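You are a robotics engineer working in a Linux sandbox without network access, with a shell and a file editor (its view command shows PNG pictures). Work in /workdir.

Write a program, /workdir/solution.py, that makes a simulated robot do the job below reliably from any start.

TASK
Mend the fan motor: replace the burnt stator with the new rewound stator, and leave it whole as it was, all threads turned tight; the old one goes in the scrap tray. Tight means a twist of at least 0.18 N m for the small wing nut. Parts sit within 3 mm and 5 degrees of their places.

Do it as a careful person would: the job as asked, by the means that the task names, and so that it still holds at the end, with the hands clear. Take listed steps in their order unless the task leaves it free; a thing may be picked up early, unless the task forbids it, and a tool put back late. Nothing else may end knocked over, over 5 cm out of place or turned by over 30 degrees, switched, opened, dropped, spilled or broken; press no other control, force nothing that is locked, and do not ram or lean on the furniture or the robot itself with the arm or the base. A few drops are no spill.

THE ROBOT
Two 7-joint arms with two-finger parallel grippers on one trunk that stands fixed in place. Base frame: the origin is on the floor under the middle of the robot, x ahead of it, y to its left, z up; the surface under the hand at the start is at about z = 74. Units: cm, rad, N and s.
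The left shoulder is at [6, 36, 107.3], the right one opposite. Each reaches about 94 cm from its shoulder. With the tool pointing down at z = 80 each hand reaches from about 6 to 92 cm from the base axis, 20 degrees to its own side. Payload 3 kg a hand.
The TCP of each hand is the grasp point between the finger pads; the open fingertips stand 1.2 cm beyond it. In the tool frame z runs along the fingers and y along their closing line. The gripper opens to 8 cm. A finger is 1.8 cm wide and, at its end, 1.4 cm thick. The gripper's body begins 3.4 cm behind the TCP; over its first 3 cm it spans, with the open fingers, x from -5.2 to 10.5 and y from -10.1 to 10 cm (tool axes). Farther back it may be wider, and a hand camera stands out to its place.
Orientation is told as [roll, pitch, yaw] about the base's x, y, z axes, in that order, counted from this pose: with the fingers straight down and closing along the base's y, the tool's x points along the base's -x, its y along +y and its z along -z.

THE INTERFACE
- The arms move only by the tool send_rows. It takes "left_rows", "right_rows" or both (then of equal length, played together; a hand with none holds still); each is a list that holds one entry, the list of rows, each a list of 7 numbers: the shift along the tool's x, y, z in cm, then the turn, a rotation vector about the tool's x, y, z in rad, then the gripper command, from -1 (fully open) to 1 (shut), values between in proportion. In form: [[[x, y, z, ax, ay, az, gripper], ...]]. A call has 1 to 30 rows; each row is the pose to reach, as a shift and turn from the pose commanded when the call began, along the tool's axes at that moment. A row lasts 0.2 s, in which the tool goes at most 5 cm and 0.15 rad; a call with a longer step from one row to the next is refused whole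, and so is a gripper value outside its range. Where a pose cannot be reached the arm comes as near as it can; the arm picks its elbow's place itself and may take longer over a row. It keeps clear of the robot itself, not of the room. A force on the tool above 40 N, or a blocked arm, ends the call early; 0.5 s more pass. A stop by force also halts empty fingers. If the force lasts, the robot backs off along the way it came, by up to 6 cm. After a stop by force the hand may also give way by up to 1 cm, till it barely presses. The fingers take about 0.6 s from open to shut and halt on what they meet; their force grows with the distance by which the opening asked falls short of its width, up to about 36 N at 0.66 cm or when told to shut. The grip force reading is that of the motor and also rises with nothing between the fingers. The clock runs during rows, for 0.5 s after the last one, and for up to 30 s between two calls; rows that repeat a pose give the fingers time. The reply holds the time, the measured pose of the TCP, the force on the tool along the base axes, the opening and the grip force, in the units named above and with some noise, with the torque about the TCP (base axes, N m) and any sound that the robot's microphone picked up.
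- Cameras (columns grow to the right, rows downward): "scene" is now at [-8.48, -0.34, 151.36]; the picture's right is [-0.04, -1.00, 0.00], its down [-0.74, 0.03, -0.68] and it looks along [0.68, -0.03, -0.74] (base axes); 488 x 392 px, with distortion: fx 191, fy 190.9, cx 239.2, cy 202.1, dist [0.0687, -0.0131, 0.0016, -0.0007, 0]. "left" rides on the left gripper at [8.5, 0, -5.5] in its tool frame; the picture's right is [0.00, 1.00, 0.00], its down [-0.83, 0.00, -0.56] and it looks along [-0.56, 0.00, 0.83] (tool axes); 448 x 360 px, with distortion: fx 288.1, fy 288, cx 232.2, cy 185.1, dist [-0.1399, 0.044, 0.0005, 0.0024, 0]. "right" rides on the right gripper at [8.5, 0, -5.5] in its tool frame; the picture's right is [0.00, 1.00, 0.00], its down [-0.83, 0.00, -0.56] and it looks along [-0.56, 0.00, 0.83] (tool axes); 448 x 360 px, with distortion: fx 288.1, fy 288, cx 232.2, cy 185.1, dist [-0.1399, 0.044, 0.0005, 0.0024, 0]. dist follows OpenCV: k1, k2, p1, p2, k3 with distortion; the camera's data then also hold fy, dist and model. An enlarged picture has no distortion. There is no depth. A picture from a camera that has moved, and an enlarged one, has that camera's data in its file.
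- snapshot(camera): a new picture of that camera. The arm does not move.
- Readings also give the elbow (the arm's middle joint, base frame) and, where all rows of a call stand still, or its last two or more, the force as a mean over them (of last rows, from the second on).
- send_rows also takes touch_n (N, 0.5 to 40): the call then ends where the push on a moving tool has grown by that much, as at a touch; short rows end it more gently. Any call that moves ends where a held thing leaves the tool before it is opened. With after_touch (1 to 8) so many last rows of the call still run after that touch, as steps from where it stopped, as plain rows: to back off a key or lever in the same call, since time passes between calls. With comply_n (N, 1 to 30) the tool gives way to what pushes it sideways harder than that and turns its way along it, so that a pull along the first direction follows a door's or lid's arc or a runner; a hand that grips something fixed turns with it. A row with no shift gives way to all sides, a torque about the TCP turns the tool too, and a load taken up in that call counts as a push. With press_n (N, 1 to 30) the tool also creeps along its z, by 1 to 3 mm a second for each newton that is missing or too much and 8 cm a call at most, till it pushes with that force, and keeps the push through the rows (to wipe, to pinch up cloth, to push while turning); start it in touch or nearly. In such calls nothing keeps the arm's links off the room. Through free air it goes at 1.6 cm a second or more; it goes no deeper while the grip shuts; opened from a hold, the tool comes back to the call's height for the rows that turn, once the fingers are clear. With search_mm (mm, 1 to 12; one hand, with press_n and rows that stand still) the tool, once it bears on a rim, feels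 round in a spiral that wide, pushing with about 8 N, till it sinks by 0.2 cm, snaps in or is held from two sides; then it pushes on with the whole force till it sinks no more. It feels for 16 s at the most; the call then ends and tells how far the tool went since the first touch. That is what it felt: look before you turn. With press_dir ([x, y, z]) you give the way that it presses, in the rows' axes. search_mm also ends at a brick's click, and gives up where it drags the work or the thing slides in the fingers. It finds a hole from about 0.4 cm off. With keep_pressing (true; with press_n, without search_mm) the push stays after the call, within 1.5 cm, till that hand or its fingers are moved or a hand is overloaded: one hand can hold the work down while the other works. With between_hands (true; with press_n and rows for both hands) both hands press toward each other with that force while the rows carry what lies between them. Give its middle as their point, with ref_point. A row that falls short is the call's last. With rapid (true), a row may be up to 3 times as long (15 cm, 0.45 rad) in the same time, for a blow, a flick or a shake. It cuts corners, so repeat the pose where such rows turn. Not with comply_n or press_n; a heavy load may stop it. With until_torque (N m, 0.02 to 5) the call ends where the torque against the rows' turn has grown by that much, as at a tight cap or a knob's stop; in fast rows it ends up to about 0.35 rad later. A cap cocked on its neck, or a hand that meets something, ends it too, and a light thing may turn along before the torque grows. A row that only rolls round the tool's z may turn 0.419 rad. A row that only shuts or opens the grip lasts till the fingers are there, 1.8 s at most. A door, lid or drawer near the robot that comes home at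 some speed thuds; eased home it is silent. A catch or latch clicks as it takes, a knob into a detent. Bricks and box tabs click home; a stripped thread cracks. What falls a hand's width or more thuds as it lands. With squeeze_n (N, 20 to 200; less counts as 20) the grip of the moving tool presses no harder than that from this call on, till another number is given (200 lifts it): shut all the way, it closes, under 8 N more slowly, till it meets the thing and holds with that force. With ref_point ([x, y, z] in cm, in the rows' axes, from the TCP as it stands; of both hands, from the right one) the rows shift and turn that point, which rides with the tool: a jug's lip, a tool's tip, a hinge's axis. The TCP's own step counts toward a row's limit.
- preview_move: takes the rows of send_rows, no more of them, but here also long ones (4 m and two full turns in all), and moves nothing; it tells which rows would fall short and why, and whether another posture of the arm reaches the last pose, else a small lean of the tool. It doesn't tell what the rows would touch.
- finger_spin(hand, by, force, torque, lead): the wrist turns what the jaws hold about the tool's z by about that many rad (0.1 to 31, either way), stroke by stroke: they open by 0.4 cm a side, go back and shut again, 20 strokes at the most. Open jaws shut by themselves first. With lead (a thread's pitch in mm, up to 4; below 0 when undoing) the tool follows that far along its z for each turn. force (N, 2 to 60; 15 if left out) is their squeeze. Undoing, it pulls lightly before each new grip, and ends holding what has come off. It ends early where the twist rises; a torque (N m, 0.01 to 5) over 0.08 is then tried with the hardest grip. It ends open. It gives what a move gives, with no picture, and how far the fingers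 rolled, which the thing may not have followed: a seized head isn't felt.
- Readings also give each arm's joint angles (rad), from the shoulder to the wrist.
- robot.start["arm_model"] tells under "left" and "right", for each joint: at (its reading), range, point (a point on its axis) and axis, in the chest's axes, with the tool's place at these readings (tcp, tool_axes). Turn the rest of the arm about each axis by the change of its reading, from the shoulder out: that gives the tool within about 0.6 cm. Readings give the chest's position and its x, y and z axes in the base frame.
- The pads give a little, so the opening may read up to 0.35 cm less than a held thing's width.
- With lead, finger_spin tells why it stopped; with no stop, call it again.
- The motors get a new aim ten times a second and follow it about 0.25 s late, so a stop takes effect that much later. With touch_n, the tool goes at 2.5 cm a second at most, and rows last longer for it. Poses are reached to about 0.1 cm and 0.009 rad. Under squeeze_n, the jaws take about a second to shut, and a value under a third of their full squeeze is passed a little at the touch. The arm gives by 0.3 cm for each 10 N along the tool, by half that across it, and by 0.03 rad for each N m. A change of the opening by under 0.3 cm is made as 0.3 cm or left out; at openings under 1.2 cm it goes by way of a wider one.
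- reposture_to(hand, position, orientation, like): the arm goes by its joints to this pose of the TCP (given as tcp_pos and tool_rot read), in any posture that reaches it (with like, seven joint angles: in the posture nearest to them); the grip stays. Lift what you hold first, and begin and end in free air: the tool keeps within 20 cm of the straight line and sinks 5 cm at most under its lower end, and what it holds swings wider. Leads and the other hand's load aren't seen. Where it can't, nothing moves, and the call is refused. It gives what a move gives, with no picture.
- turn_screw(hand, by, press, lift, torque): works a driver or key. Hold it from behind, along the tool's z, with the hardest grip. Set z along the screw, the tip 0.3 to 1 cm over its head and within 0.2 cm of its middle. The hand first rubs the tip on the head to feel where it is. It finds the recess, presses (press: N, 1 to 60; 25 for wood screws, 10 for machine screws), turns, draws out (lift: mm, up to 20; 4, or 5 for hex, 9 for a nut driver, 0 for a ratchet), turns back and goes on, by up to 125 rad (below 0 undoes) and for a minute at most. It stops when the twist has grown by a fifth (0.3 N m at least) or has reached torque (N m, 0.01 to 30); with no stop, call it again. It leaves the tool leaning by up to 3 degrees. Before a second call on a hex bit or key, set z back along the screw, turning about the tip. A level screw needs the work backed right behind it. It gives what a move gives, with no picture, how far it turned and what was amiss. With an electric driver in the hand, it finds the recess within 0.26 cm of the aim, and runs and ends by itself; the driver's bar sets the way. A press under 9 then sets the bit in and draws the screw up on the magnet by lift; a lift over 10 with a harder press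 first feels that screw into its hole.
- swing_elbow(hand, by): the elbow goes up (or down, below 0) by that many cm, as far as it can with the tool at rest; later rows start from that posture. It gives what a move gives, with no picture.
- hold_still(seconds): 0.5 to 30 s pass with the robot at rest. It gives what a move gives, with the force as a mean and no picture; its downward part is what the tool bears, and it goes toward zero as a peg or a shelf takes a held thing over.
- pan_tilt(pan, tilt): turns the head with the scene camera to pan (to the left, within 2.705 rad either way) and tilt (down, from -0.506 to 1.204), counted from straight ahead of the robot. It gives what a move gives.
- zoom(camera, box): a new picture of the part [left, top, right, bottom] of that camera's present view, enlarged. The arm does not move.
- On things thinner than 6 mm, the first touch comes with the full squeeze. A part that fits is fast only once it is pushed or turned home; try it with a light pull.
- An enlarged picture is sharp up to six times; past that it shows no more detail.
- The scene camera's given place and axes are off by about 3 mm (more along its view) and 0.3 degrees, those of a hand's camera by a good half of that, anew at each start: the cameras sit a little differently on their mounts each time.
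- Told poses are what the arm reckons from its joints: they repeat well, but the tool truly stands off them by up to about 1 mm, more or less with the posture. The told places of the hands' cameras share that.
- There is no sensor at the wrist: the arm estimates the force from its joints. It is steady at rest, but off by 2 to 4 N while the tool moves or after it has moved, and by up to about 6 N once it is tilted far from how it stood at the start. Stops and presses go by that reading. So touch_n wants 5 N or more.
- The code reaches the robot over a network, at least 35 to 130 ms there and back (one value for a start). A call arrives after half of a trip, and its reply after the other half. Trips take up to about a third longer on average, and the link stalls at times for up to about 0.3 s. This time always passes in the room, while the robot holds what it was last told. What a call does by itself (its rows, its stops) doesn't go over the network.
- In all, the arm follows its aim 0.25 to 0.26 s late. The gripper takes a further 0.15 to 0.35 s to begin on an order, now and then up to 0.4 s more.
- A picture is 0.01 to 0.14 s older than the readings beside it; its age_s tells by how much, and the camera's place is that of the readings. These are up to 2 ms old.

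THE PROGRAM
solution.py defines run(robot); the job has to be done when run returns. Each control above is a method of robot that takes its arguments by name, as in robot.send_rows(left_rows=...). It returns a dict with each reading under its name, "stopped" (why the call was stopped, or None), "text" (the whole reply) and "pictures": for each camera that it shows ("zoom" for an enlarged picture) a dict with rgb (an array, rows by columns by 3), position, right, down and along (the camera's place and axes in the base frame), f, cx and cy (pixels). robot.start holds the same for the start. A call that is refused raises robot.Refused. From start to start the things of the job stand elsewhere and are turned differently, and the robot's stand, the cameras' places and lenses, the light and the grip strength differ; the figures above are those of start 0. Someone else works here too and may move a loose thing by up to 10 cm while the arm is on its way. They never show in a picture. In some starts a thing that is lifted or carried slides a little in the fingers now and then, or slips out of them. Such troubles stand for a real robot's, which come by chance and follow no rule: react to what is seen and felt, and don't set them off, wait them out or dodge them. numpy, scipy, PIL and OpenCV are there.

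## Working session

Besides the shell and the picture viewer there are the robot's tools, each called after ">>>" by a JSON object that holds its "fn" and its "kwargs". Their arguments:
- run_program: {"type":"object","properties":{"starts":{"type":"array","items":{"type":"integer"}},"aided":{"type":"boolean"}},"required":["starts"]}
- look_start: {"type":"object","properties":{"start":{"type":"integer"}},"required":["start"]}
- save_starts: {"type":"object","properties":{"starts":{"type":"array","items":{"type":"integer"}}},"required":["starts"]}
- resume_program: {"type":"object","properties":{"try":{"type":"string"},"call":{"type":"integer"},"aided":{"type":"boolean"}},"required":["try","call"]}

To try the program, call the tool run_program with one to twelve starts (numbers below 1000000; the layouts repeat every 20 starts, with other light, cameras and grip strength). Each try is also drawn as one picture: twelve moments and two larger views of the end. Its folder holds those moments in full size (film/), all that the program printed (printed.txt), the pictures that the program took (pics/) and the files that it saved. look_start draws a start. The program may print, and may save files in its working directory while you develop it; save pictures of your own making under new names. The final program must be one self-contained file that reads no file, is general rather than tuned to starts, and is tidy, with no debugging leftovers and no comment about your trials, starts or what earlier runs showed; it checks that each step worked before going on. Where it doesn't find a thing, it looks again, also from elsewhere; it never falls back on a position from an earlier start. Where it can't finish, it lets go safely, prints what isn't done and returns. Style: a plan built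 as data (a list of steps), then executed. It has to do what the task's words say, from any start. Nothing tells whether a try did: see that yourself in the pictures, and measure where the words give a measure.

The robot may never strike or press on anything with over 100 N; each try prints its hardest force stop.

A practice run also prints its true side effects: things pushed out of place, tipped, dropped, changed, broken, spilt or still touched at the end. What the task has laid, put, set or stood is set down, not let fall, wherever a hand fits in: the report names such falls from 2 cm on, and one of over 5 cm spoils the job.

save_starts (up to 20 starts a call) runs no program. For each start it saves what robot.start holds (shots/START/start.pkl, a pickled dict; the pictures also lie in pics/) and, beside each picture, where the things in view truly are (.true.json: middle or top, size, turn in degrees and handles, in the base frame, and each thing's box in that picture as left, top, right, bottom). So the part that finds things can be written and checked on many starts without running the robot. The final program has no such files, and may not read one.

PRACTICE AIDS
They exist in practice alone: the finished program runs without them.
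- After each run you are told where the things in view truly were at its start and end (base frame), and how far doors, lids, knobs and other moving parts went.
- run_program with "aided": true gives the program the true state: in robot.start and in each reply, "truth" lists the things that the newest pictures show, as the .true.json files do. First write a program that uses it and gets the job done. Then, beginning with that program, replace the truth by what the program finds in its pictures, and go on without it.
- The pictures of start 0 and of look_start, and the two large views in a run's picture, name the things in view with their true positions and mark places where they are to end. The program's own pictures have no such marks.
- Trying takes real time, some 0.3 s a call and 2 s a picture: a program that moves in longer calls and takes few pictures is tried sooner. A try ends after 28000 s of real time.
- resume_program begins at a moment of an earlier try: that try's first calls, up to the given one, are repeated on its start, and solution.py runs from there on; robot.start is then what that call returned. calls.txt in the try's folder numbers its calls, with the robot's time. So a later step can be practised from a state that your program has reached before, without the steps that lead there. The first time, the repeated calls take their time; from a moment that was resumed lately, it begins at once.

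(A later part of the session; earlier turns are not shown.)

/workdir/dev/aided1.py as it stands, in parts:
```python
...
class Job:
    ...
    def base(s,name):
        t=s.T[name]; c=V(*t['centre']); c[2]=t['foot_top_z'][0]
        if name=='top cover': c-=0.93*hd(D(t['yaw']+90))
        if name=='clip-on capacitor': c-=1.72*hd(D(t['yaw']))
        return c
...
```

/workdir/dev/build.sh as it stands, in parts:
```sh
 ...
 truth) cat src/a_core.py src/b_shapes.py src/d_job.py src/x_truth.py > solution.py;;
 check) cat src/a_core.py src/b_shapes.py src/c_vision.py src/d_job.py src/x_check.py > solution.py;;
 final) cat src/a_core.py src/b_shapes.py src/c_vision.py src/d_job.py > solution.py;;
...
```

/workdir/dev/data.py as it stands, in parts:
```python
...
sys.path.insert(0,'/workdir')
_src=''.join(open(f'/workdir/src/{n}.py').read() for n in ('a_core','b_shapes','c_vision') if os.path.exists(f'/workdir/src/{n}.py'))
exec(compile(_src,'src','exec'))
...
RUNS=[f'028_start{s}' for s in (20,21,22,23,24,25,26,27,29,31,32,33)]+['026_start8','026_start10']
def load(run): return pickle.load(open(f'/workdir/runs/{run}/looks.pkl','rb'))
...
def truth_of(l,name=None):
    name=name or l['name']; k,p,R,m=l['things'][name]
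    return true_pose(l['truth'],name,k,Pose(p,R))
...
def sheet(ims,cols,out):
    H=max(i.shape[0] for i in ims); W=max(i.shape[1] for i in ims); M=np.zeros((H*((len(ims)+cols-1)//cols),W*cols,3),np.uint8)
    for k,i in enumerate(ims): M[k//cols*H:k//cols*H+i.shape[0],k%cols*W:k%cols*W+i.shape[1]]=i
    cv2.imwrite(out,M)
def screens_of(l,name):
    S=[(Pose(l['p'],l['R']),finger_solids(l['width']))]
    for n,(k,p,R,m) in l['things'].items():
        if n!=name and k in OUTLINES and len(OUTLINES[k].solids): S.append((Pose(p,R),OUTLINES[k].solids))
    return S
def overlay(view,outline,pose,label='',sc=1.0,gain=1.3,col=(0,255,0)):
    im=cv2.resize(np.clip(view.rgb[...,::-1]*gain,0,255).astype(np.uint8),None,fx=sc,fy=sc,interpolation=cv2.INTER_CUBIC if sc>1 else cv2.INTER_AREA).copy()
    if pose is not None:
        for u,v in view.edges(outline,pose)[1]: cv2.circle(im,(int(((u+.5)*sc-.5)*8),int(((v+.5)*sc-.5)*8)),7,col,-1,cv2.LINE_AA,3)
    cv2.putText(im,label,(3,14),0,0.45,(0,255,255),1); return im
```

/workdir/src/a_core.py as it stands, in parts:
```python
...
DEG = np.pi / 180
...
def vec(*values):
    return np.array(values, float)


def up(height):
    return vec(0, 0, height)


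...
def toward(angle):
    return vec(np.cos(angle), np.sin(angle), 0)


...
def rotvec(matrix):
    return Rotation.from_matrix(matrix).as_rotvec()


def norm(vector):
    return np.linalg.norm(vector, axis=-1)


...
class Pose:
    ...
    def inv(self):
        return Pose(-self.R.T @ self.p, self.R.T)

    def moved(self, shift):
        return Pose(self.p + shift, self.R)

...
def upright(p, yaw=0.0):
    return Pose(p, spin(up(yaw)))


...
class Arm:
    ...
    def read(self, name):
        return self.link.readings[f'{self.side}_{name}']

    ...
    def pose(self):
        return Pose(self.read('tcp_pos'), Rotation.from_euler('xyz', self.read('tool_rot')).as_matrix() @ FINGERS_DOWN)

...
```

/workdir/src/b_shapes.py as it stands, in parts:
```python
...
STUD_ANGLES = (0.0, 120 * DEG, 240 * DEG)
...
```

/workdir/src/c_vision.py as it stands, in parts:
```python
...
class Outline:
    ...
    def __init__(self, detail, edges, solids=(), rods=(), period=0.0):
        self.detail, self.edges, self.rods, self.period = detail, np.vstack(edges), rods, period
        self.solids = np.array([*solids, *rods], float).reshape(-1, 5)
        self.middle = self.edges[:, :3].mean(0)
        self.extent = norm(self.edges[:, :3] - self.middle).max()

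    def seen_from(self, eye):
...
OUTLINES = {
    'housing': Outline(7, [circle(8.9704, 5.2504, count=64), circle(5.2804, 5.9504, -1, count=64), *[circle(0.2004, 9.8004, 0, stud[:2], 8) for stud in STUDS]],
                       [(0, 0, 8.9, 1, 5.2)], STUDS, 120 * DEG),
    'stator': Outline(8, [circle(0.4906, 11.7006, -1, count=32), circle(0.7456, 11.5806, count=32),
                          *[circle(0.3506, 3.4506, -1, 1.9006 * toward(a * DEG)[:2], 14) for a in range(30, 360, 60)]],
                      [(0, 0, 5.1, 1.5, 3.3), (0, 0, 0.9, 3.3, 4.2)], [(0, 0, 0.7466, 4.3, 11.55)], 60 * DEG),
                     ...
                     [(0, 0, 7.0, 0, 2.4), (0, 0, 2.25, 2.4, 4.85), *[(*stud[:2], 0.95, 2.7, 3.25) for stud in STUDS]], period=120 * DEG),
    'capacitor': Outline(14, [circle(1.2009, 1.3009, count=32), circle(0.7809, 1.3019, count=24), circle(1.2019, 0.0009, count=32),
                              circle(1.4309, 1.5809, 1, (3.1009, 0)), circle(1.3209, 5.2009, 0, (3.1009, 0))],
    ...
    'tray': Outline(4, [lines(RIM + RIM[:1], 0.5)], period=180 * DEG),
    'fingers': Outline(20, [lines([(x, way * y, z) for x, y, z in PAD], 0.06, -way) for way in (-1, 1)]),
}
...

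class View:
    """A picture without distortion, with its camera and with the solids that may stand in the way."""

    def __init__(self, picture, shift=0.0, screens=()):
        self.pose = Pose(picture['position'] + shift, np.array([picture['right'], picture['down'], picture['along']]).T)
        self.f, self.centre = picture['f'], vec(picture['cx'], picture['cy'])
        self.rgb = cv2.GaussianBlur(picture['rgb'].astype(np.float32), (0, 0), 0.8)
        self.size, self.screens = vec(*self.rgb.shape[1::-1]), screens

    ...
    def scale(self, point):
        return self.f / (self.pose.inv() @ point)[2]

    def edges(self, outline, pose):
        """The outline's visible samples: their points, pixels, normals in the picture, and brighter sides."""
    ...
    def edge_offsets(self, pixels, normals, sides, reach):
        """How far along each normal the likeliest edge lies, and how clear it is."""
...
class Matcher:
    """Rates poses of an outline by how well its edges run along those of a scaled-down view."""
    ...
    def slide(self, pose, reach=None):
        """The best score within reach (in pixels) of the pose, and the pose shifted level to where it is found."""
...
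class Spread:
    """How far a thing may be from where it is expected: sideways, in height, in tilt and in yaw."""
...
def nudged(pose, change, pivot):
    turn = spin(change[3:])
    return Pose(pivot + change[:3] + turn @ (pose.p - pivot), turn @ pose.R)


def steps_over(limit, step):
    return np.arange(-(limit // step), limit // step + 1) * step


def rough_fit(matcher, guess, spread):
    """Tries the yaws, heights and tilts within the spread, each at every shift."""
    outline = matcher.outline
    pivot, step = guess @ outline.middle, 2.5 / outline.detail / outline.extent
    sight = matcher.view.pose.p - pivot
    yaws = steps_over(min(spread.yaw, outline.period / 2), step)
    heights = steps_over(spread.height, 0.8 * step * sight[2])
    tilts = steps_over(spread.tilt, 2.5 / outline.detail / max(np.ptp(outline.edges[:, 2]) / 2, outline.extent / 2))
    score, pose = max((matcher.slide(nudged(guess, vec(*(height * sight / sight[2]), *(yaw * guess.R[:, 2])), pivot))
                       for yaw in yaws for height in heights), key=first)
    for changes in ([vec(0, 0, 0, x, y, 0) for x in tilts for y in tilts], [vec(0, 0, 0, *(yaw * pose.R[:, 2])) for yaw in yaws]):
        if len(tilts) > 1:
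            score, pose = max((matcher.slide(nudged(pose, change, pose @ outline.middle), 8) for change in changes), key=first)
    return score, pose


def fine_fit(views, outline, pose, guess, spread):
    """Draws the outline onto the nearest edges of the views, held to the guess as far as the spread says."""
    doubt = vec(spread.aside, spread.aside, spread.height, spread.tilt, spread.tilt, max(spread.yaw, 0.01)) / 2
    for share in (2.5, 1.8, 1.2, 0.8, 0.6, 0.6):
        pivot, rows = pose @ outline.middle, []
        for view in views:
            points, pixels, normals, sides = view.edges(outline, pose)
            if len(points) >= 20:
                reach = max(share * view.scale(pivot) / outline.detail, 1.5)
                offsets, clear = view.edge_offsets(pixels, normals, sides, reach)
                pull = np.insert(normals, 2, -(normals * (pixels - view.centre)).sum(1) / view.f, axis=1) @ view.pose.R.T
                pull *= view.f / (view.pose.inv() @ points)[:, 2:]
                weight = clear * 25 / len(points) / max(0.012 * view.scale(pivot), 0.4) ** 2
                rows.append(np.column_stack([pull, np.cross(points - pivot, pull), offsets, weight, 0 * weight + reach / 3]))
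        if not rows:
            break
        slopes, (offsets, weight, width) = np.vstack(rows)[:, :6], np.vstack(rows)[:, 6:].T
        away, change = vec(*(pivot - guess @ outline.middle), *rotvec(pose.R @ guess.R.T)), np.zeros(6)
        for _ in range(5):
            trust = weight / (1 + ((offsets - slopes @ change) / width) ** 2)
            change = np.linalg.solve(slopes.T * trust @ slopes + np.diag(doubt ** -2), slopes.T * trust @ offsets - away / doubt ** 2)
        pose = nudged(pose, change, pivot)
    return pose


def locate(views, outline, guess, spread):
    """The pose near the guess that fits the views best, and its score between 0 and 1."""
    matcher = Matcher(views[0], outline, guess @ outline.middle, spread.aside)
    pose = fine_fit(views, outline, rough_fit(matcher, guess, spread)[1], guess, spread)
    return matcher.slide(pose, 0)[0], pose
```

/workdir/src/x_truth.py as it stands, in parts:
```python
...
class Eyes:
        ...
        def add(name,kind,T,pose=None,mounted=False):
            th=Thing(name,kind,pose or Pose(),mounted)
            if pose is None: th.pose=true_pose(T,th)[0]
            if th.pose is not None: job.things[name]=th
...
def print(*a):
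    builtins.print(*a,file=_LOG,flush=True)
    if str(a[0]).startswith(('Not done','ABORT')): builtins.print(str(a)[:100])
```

```bash
cd /workdir; python3 - <<'E'
s=open('src/c_vision.py').read()
import re
s=re.sub(r"PAD = .*\n","PAD = [(0.9, 4.8903, 0.7), (0.9, 4.8913, -0.6403), (0.9, 4.7703, -0.6413), (0.9, 3.8903, -1.5003)]\n",s)
s=s.replace("0.06, -way) for way","0.06, way) for way")
s=s.replace('''    def __init__(self, picture, shift=0.0, screens=()):
        self.pose = Pose(picture['position'] + shift, np.array([picture['right'], picture['down'], picture['along']]).T)
''','''    def __init__(self, picture, screens=()):
        self.pose = camera_pose(picture)
''')
s=s.replace('''class View:''','''def camera_pose(picture):
    return Pose(picture['position'], np.array([picture['right'], picture['down'], picture['along']]).T)


class View:''')
open('src/c_vision.py','w').write(s)
E
cat >> dev/data.py <<'E'
def calibrated(L):
    """offset of each hand's camera from its TCP, in the camera's axes"""
    out={}
    for k in (0,2):
        T=Pose(L[k]['p'],L[k]['R']); V=[View(L[k+j]['pic']) for j in (0,1)]
        V[1].pose=V[0].pose
        s,Q=locate(V,OUTLINES['fingers'],T,Spread(0.5,0.4,0.01,0))
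        out[L[k]['hand']]=(V[0].pose.R.T@(V[0].pose.p-Q.p),s,V,Q)
    return out
def view_of(l,cal,name=None):
    v=View(l['pic'],screens_of(l,name or l['name'])); v.pose=Pose(l['p']+v.pose.R@cal[l['hand']][0],v.pose.R); return v
E
cat > /tmp/t3.py <<'E'
exec(open('/workdir/dev/data.py').read())
ims=[];A=[]
for r in RUNS:
  L=load(r)['looks']
  for h,(o,s,V,Q) in calibrated(L).items():
    m=Q.inv()@V[0].pose.p; A.append(m); print(r,h,round(s,2),np.round(m,2))
    if len(ims)<8: ims+=[overlay(v,OUTLINES['fingers'],Q,f'{s:.2f}',0.85) for v in V]
print(np.mean(A,0),np.std(A,0))
sheet(ims,4,'/tmp/a.png')
E
python3 /tmp/t3.py
```

```text
028_start20 left 0.71 [ 8.84  0.14 -5.63]
028_start20 right 0.7 [ 8.48  0.05 -5.39]
028_start21 left 0.7 [ 8.91  0.46 -5.85]
028_start21 right 0.68 [ 7.74 -0.38 -5.07]
028_start22 left 0.7 [ 8.34 -0.16 -5.47]
028_start22 right 0.71 [ 8.16 -0.08 -5.54]
028_start23 left 0.7 [ 8.81  0.02 -5.67]
028_start23 right 0.68 [ 8.19 -0.23 -5.63]
028_start24 left 0.7 [ 8.11 -0.2  -5.23]
028_start24 right 0.67 [ 8.15 -0.34 -5.16]
028_start25 left 0.73 [ 8.76  0.39 -5.82]
028_start25 right 0.67 [ 7.82 -0.39 -5.21]
028_start26 left 0.72 [ 8.29  0.   -5.19]
028_start26 right 0.7 [ 7.99 -0.21 -5.46]
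028_start27 left 0.71 [ 8.9   0.42 -5.77]
028_start27 right 0.69 [ 8.22 -0.14 -5.65]
028_start29 left 0.7 [ 8.68  0.15 -5.7 ]
028_start29 right 0.71 [ 8.44  0.03 -5.61]
028_start31 left 0.71 [ 8.54 -0.02 -5.63]
028_start31 right 0.68 [ 7.82 -0.34 -5.24]
028_start32 left 0.7 [ 8.82  0.33 -5.73]
028_start32 right 0.72 [ 8.49  0.04 -5.6 ]
028_start33 left 0.73 [ 8.71  0.26 -5.61]
028_start33 right 0.71 [ 8.22 -0.06 -5.48]
026_start8 left 0.7 [ 8.74  0.33 -5.71]
026_start8 right 0.7 [ 9.43  0.46 -5.86]
026_start10 left 0.69 [ 8.69  0.04 -5.68]
026_start10 right 0.7 [ 8.48 -0.05 -5.7 ]
[ 8.45555299  0.01842702 -5.54518919] [0.3861736  0.25280098 0.22000607]
```

View /tmp/a.png

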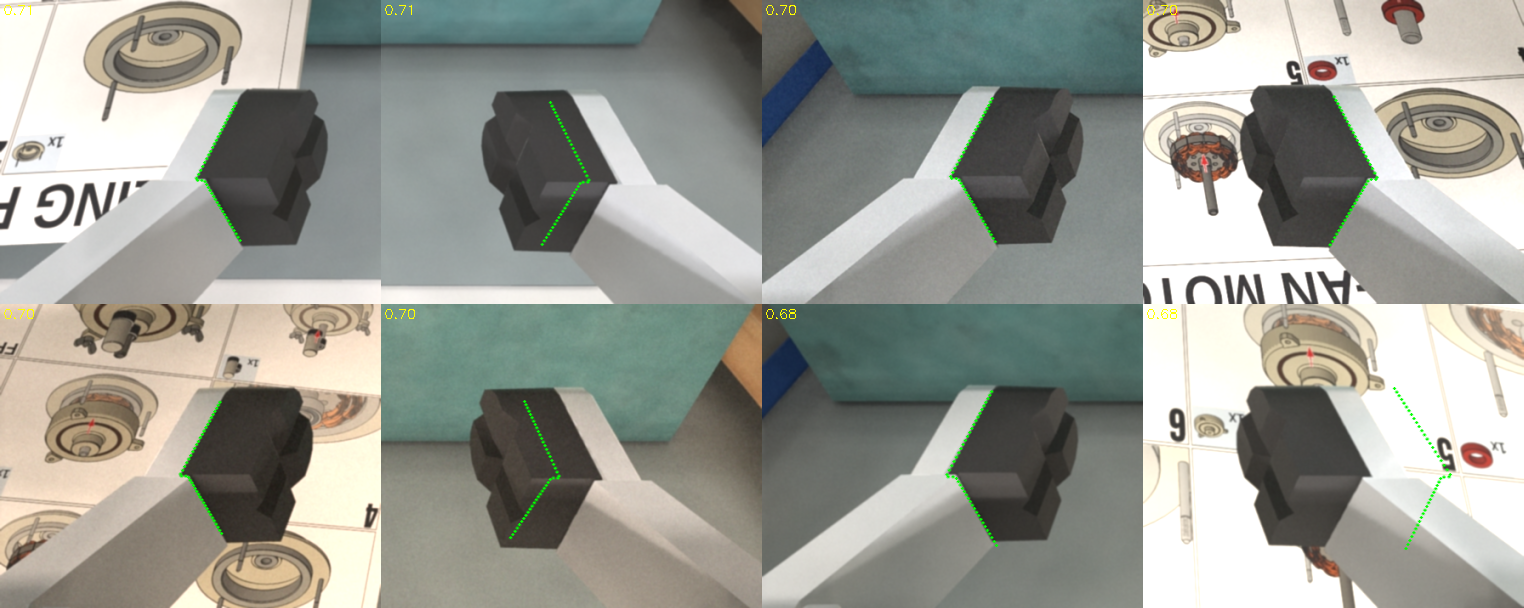

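```bash
cd /workdir; python3 - <<'E'
s=open('dev/data.py').read()
s=s.replace("""        s,Q=locate(V,OUTLINES['fingers'],T,Spread(0.5,0.4,0.01,0))
""","""        O=OUTLINES['fingers']; S=Spread(0.5,0.4,0.01,0)
        s,Q=locate(V[:1],O,T,Spread(0.5,0.01,0.01,0)); ray=Q@vec(.9,-4.8,-.5)-V[0].pose.p; m=Matcher(V[1],O,T.p,0.3)
        s,Q=max(((m.slide(Q.moved(ray*k),1)[0],Q.moved(ray*k)) for k in np.arange(-.07,.07,.004)),key=first)
        Q=fine_fit(V,O,Q,T,S); s=m.slide(Q,0)[0]
""")
s+='''
def undistorted(pic):
    K=np.array([[pic['f'],0,pic['cx']],[0,pic['fy'],pic['cy']],[0,0,1]]); N=K.copy(); N[1,1]=pic['f']
    return dict(pic,rgb=cv2.undistort(pic['rgb'],K,np.array(pic['dist']),None,N),dist=None)
'''
open('dev/data.py','w').write(s)
E
cat > /tmp/t3.py <<'E'
exec(open('/workdir/dev/data.py').read())
ims=[];A=[]
for r in RUNS:
  D=load(r);L=D['looks']
  for h,(o,s,V,Q) in calibrated(L).items():
    m=Q.inv()@V[0].pose.p; A.append(m)
    v=View(undistorted(D['start']['pictures'][h])); k=0 if h=='left' else 2; T=Pose(L[k]['p'],L[k]['R'])
    s2,Q2=locate([v],OUTLINES['fingers'],T,Spread(0.5,0.4,0.01,0))
    print(r,h,round(s,2),np.round(m,2),round(s2,2),np.round(Q2.inv()@v.pose.p-m,3))
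print(np.mean(A,0),np.std(A,0))
E
python3 /tmp/t3.py
```

```text
028_start20 left 0.72 [ 8.54 -0.09 -5.42] 0.81 [-0.002  0.008 -0.007]
028_start20 right 0.71 [ 8.48  0.05 -5.39] 0.8 [-0.007  0.008 -0.004]
028_start21 left 0.71 [ 8.45  0.07 -5.52] 0.79 [-0.003  0.013 -0.005]
028_start21 right 0.7 [ 8.46  0.04 -5.53] 0.79 [-0.002 -0.006 -0.008]
028_start22 left 0.72 [ 8.34 -0.16 -5.47] 0.79 [-0.004  0.018 -0.005]
028_start22 right 0.65 [ 8.57  0.14 -5.8 ] 0.77 [-0.003  0.008 -0.013]
028_start23 left 0.72 [ 8.59 -0.04 -5.55] 0.79 [-0.004  0.005 -0.003]
028_start23 right 0.64 [ 8.53  0.01 -5.89] 0.31 [-0.668  0.005  0.041]
028_start24 left 0.69 [ 8.44  0.01 -5.44] 0.81 [-0.006  0.016 -0.006]
028_start24 right 0.72 [ 8.49 -0.11 -5.38] 0.79 [-0.002 -0.008 -0.01 ]
028_start25 left 0.7 [ 8.46  0.11 -5.58] 0.78 [-0.002  0.005 -0.008]
028_start25 right 0.71 [ 8.41 -0.04 -5.6 ] 0.78 [-0.004 -0.011 -0.007]
028_start26 left 0.72 [ 8.29  0.   -5.19] 0.8 [-0.002  0.012 -0.004]
028_start26 right 0.68 [ 8.33  0.06 -5.71] 0.36 [-0.086 -0.082  0.247]
028_start27 left 0.7 [ 8.38  0.01 -5.41] 0.8 [-0.003  0.014 -0.004]
028_start27 right 0.71 [ 8.36 -0.01 -5.78] 0.16 [-0.602 -0.028  0.242]
028_start29 left 0.7 [ 8.38 -0.03 -5.5 ] 0.81 [-0.003  0.005 -0.009]
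028_start29 right 0.71 [ 8.44  0.03 -5.61] 0.78 [-0.002 -0.    -0.007]
028_start31 left 0.7 [ 8.54 -0.02 -5.63] 0.78 [-0.002  0.013 -0.003]
028_start31 right 0.68 [ 8.42  0.03 -5.64] 0.78 [-0.003  0.008 -0.008]
028_start32 left 0.69 [ 8.68  0.14 -5.6 ] 0.78 [-0.006 -0.003 -0.002]
028_start32 right 0.7 [ 8.49  0.04 -5.6 ] 0.78 [-0.009 -0.004 -0.008]
028_start33 left 0.69 [ 8.48  0.04 -5.44] 0.79 [ 0.005  0.016 -0.009]
028_start33 right 0.7 [ 8.22 -0.06 -5.48] 0.79 [-0.004  0.    -0.004]
026_start8 left 0.7 [ 8.44  0.06 -5.49] 0.79 [ 0.002  0.012 -0.01 ]
026_start8 right 0.73 [ 8.59  0.01 -5.36] 0.78 [ 0.001 -0.001 -0.009]
026_start10 left 0.68 [ 8.69  0.04 -5.69] 0.76 [-0.002 -0.005 -0.009]
026_start10 right 0.71 [ 8.48 -0.05 -5.7 ] 0.79 [-0.003  0.012 -0.002]
[ 8.4636836   0.00951821 -5.54996359] [0.10563362 0.06831664 0.14919469]
```

```bash
cd /workdir; python3 - <<'E'
s=open('src/c_vision.py').read()
a=s.index('def rough_fit'); b=s.index('def fine_fit')
s=s[:a]+'''def rough_fit(matcher, guess, spread):
    """Tries the yaws, heights and tilts within the spread, each at every shift."""
    outline, eye = matcher.outline, matcher.view.pose.p
    step = 2.5 / outline.detail / outline.extent
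    yaws = steps_over(min(spread.yaw, outline.period / 2), step)
    heights = guess.p[2] + steps_over(spread.height, 0.8 * step * (eye[2] - guess.p[2]))
    tilts = steps_over(spread.tilt, 2.5 / outline.detail / max(np.ptp(outline.edges[:, 2]) / 2, outline.extent / 2))

    def varied(pose, height, yaw=0.0, tilt=(0, 0)):
        pivot = pose @ outline.middle
        shift = (eye - pivot) * (height - pose.p[2]) / (eye - pivot)[2]
        return nudged(pose, vec(*shift, *(vec(*tilt, 0) + yaw * pose.R[:, 2])), pivot)

    def best(poses, reach):
        return max((matcher.slide(pose, reach) for pose in poses), key=first)

    _, pose = best([varied(guess, height, yaw) for yaw in yaws for height in heights], None)
    if len(tilts) > 1:
        _, pose = best([varied(pose, pose.p[2], 0, (x, y)) for x in tilts for y in tilts], 8)
        _, pose = best([varied(pose, pose.p[2], yaw) for yaw in yaws], 8)
    return best([varied(pose, height) for height in heights], 5)


'''+s[b:]
open('src/c_vision.py','w').write(s)
E
python3 /tmp/t3.py | awk '{print $1,$2,$(NF-4),$(NF-3),$(NF-2),$(NF-1),$NF}' | grep right
cat > dev/ba.py <<'E'
"""bundle adjustment of the 4-decimal literals of c_vision.py:  ba.py kind [write]"""
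exec(open('/workdir/dev/data.py').read())
import re
kind=sys.argv[1]
head=''.join(open(f'/workdir/src/{n}.py').read() for n in ('a_core','b_shapes')); SRC=open('/workdir/src/c_vision.py').read()
G0={}; exec(head,G0)
lits=sorted(set(re.findall(r'\d+\.\d{4}',SRC)))
def outline(vals):
    g=dict(G0); exec(re.sub(r'\d+\.\d{4}',lambda m:f'({float(vals[m.group(0)])!r})',SRC),g); return g['OUTLINES'][kind]
vals={l:float(l) for l in lits}; O=outline(vals); eye=vec(10,3,20)
def differs(A,B): a,b=A.seen_from(eye),B.seen_from(eye); return a.shape!=b.shape or abs(a-b).max()>1e-7
P=[l for l in lits if differs(O,outline({**vals,l:vals[l]+1e-4}))]
obs=[]
for r in RUNS:
    L=load(r)['looks']; cal=calibrated(L)
    if kind=='fingers':
        for h,(o,s,V,Q) in cal.items():
            k=0 if h=='left' else 2; T=Pose(L[k]['p'],L[k]['R']); obs.append([V,T,Q,Spread(.24,.24,.3,.3),r,k,'f'])
        continue
    for i,l in enumerate(L):
        if l['tag'] not in('look','held','sliding','stud','survey'): continue
        k=l['things'][l['name']][0]; name=l['name']
        if l['tag']=='survey': k,name='cover','cover'
        if l['tag']=='stud': k='stud'
        if k!=kind: continue
        T,t=truth_of(l,name)
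        if T is None or t['tilt']>(4 if kind=='capacitor' else 2): continue
        if kind=='stud':
            T=min((T@upright(8*toward(a)+up(8.5)) for a in STUD_ANGLES),key=lambda q:norm(q.p-l['p']))
        v=view_of(l,cal,name)
        if kind=='stud': v.screens=v.screens[:1]
        S=Spread(.16,.16,2*max(t['tilt'],.4),2 if O.period else 0)
        s,Q=locate([v],O,T,Spread(.3,.2,S.tilt/DEG,S.yaw/DEG))
        if s>0.3: obs.append([[v],T,Q,S,r,i,l['tag']])
if len(obs)>130: obs=[obs[i] for i in np.random.RandomState(0).permutation(len(obs))[:130]]
print(len(obs),'looks',len(P),'parameters')
for it in range(7):
    O=outline(vals); OP=[outline({**vals,l:vals[l]+1e-4}) for l in P]; H=np.zeros((len(P),)*2); g=np.zeros(len(P)); E=[]; back=[]; SC=[]
    for o in obs:
        V,T,Q,S=o[:4]; pivot=Q@O.middle; J=[];R=[];W=[]
        for v in V:
            e=Q.inv()@v.pose.p; base=O.seen_from(e); pts,pix,nor,sid=v.edges(O,Q)
            if len(pts)<20: continue
            allp=Q@base[:,:3]; idx=np.array([np.argmin(norm(allp-p)) for p in pts])
            reach=max((1.5 if it<3 else .8)*v.scale(pivot)/O.detail,1.5); off,clear=v.edge_offsets(pix,nor,sid,reach)
            pull=np.insert(nor,2,-(nor*(pix-v.centre)).sum(1)/v.f,axis=1)@v.pose.R.T; pull*=v.f/(v.pose.inv()@pts)[:,2:]
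            D=[]
            for op in OP:
                b=op.seen_from(e); D.append((((b-base)[idx,:3]@Q.R.T)*pull).sum(1)/1e-4 if b.shape==base.shape else 0*off)
            J.append(np.column_stack([pull,np.cross(pts-pivot,pull),*D])); R.append(off)
            W.append(clear*25/len(pts)/max(.012*v.scale(pivot),.4)**2/(1+(off/(reach/3))**2)*3)
        if not J: back.append(None); continue
        J,R,W=np.vstack(J),np.hstack(R),np.hstack(W)
        doubt=vec(S.aside,S.aside,S.height,S.tilt,S.tilt,max(S.yaw,.01))/2; away=vec(*(pivot-T@O.middle),*rotvec(Q.R@T.R.T)); E.append(away)
        A=J.T*W@J; b=J.T*W@R; A[:6,:6]+=np.diag(doubt**-2); b[:6]-=away/doubt**2; Ai=np.linalg.inv(A[:6,:6])
        H+=A[6:,6:]-A[6:,:6]@Ai@A[:6,6:]; g+=b[6:]-A[6:,:6]@Ai@b[:6]; back.append((Ai@b[:6],Ai@A[:6,6:],pivot))
    d=np.linalg.solve(H+np.eye(len(P))/.03**2,g-np.array([vals[l]-float(l) for l in P])/.15**2)
    for l,x in zip(P,d): vals[l]+=x
    for o,b in zip(obs,back):
        if b: o[2]=nudged(o[2],b[0]-b[1]@d,b[2])
    E=np.array(E); E[:,3:]/=DEG
    if it in(0,6): print(it,'mean',np.round(E.mean(0),3),'std',np.round(E.std(0),3),'score',np.round(np.percentile([Matcher(o[0][0],O,o[2]@O.middle,.1).slide(o[2],0)[0] for o in obs],[5,50,95]),2))
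sd=np.sqrt(np.diag(np.linalg.inv(H+np.eye(len(P))/.15**2)))
print('; '.join(f'{l}->{vals[l]:.3f}({s:.3f})' for l,s in zip(P,sd)))
O=outline(vals); sheet([overlay(o[0][0],O,o[2],f'{o[4]} {o[5]} {o[6]}',.88) for o in obs[:8]],4,f'/tmp/ba_{kind}.png')
if len(sys.argv)>2:
    used=set(lits); new={}
    for l in P:
        n=round(vals[l]*1e4)
        while f'{n/1e4:.4f}' in used: n+=1
        used.add(f'{n/1e4:.4f}'); new[l]=f'{n/1e4:.4f}'
    open('/workdir/src/c_vision.py','w').write(re.sub(r'\d+\.\d{4}',lambda m:new.get(m.group(0),m.group(0)),SRC))
E
time python3 dev/ba.py fingers
```

```text
028_start20 right -5.39] 0.8 [-0.007 0.009 -0.004]
028_start21 right -5.53] 0.79 [-0.002 -0.007 -0.007]
028_start22 right ] 0.77 [-0.003 0.006 -0.013]
028_start23 right -5.89] 0.76 [-0.003 0.021 0.001]
028_start24 right -5.38] 0.79 [-0.002 -0.008 -0.009]
028_start25 right ] 0.78 [-0.004 -0.009 -0.007]
028_start26 right -5.71] 0.78 [-0.006 -0.025 0.001]
028_start27 right 0.77 [ 0.001 0.003 -0.001]
028_start29 right -5.61] 0.78 [-0.002 -0. -0.007]
028_start31 right -5.64] 0.78 [-0.004 0.008 -0.009]
028_start32 right ] 0.78 [-0.009 -0.007 -0.007]
028_start33 right -5.48] 0.79 [-0.004 0.001 -0.004]
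026_start8 right 0.78 [ 0.001 -0.002 -0.009]
026_start10 right ] 0.79 [-0.003 0.012 -0.003]
28 looks 7 parameters
0 mean [-0.041  0.004 -0.057  0.    -0.    -0.002] std [0.116 0.086 0.151 0.    0.    0.17 ] score [0.66 0.7  0.71]
6 mean [-0.012  0.005 -0.009 -0.022  0.004 -0.025] std [0.117 0.08  0.149 0.114 0.036 0.283] score [0.68 0.7  0.72]
0.6403->0.549(0.026); 0.6413->0.548(0.026); 1.5003->1.490(0.108); 3.8903->3.880(0.105); 4.7703->4.792(0.014); 4.8903->4.909(0.014); 4.8913->4.911(0.014)
real	0m4.814s
user	0m4.648s
sys	0m0.329s
```

```bash
cd /workdir; cp src/c_vision.py /tmp/c_vision_before_ba.py; python3 dev/ba.py fingers w | tail -1; for k in housing stator bearing ring; do echo == $k; python3 dev/ba.py $k; done
```

```text
0.6403->0.549(0.026); 0.6413->0.548(0.026); 1.5003->1.490(0.108); 3.8903->3.880(0.105); 4.7703->4.792(0.014); 4.8903->4.909(0.014); 4.8913->4.911(0.014)
== housing
70 looks 7 parameters
0 mean [-0.004 -0.006 -0.01   0.052  0.013  0.024] std [0.042 0.064 0.052 0.132 0.167 0.275] score [0.38 0.73 0.8 ]
6 mean [-0.003 -0.008 -0.003  0.025  0.015  0.024] std [0.042 0.059 0.051 0.19  0.167 0.27 ] score [0.39 0.74 0.82]
0.2004->0.191(0.001); 0.2904->0.284(0.001); 5.2504->5.188(0.014); 5.2804->5.404(0.002); 5.9504->5.710(0.014); 8.9704->8.989(0.004); 9.8004->9.745(0.010)
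== stator
130 looks 8 parameters
0 mean [-0.133 -0.003 -0.018  0.     0.779 -0.026] std [0.111 0.121 0.064 0.635 0.62  0.262] score [0.41 0.57 0.75]
6 mean [ 0.006 -0.02   0.    -0.183 -0.248 -0.   ] std [0.047 0.057 0.056 0.549 0.526 0.001] score [0.54 0.65 0.74]
0.3506->0.346(0.150); 0.4906->0.481(0.000); 0.7456->0.746(0.001); 0.7466->0.748(0.001); 1.9006->1.912(0.150); 11.5806->11.563(0.011); 11.7006->11.689(0.010); 3.4506->3.099(0.150)
== bearing
130 looks 8 parameters
0 mean [-0.015 -0.036 -0.019  0.57  -0.025  0.   ] std [0.036 0.057 0.055 0.644 0.214 0.001] score [0.7  0.8  0.88]
6 mean [-0.014  0.006 -0.     1.004  0.058  0.   ] std [0.038 0.052 0.064 1.346 0.65  0.003] score [0.5  0.59 0.71]
0.8007->0.810(0.150); 1.0407->1.057(0.150); 1.0507->0.874(0.024); 1.1007->0.957(0.150); 1.1017->0.919(0.150); 1.1027->0.911(0.150); 1.4607->1.483(0.150); 1.7307->1.756(0.004)
== ring
117 looks 4 parameters
0 mean [-0.012 -0.006 -0.083  0.012 -0.004 -0.   ] std [0.045 0.057 0.05  0.083 0.054 0.   ] score [0.68 0.77 0.87]
6 mean [-0.01  -0.005 -0.001  0.085  0.023 -0.   ] std [0.046 0.049 0.054 0.362 0.16  0.   ] score [0.6  0.73 0.8 ]
0.6808->0.509(0.026); 0.7008->0.619(0.150); 0.8008->0.798(0.150); 1.5008->1.509(0.003)
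```

```bash
cd /workdir; for k in cover capacitor nut stud tray; do echo == $k; python3 dev/ba.py $k; done
```

```text
== cover
130 looks 15 parameters
0 mean [-0.017  0.002 -0.121 -0.05   0.106 -0.04 ] std [0.057 0.053 0.054 0.112 0.187 0.243] score [0.71 0.84 0.92]
6 mean [-0.022  0.006 -0.001 -0.02   0.006 -0.038] std [0.057 0.056 0.038 0.163 0.146 0.225] score [0.72 0.87 0.92]
0.3802->0.376(0.150); 0.4202->0.397(0.004); 0.7802->0.834(0.001); 0.8802->0.902(0.002); 1.1502->1.163(0.003); 2.5502->2.504(0.022); 3.0002->3.032(0.022); 3.0202->3.015(0.022); 3.3002->3.186(0.021); 4.6602->4.611(0.006); 5.0002->4.944(0.020); 5.2302->5.190(0.006); 7.1402->7.111(0.009); 8.6002->8.406(0.011); 9.0002->8.908(0.011)
== capacitor
123 looks 13 parameters
0 mean [-0.027 -0.073 -0.088  1.107 -0.236  0.039] std [0.057 0.054 0.065 1.507 1.027 0.462] score [0.51 0.6  0.75]
6 mean [-1.600e-02 -4.800e-02  1.000e-03  1.197e+00 -3.610e-01 -4.700e-02] std [0.047 0.049 0.1   1.369 1.051 0.316] score [0.61 0.68 0.85]
0.0009->0.194(0.015); 0.7809->0.770(0.001); 1.2009->1.231(0.002); 1.2019->1.236(0.002); 1.2029->1.222(0.001); 1.3009->1.354(0.013); 1.3019->1.474(0.013); 1.3209->1.267(0.002); 1.3809->1.315(0.002); 1.4309->1.320(0.002); 1.5809->1.748(0.013); 3.1009->2.839(0.005); 5.2009->5.320(0.010)
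== nut
130 looks 21 parameters
0 mean [-0.012 -0.006 -0.019  0.008 -0.008 -0.055] std [0.049 0.058 0.034 0.061 0.058 0.286] score [0.42 0.51 0.63]
6 mean [ 0.003 -0.01  -0.001 -0.032 -0.023  0.009] std [0.04  0.047 0.035 0.151 0.189 0.306] score [0.47 0.55 0.65]
0.0001->0.031(0.011); 0.1501->0.144(0.000); 0.3001->0.199(0.049); 0.3401->0.334(0.150); 0.4501->0.304(0.011); 0.5601->0.532(0.078); 0.6401->0.645(0.001); 0.6601->0.699(0.142); 0.6611->0.686(0.001); 0.8001->0.774(0.010); 0.8011->0.734(0.150); 0.8501->0.867(0.128); 1.0001->1.007(0.005); 1.0801->0.951(0.010); 1.1201->1.050(0.002); 1.4501->1.467(0.011); 1.5501->1.528(0.003); 1.6401->1.661(0.002); 1.6901->1.672(0.002); 1.7601->1.718(0.010); 1.7801->1.732(0.010)
== stud
113 looks 5 parameters
0 mean [-0.018 -0.018  0.025 -0.006 -0.004 -0.   ] std [0.046 0.055 0.025 0.06  0.058 0.   ] score [0.5  0.6  0.71]
6 mean [-0.003 -0.023  0.    -0.034 -0.07   0.   ] std [0.045 0.051 0.04  0.216 0.244 0.   ] score [0.52 0.62 0.72]
0.0014->-0.000(0.012); 0.2014->0.199(0.000); 0.2914->0.299(0.000); 0.3814->0.397(0.001); 1.3014->1.292(0.011)
== tray
28 looks 2 parameters
0 mean [ 0.042  0.007 -0.445 -0.353 -0.005  0.021] std [0.053 0.07  0.069 0.24  0.329 0.13 ] score [0.79 0.81 0.83]
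6 mean [-0.078 -0.078 -0.062 -0.092  0.191  0.091] std [0.052 0.071 0.085 0.347 0.404 0.161] score [0.79 0.83 0.84]
8.0005->7.867(0.005); 8.5005->8.330(0.005)
```

```bash
cd /workdir; python3 - <<'E'
import cv2,numpy as np
cv2.imwrite('/tmp/a.png',np.vstack([cv2.imread(f'/tmp/ba_{k}.png')[:317] for k in ('capacitor','stator','cover','nut')]))
E
```

```text
(no output)
```

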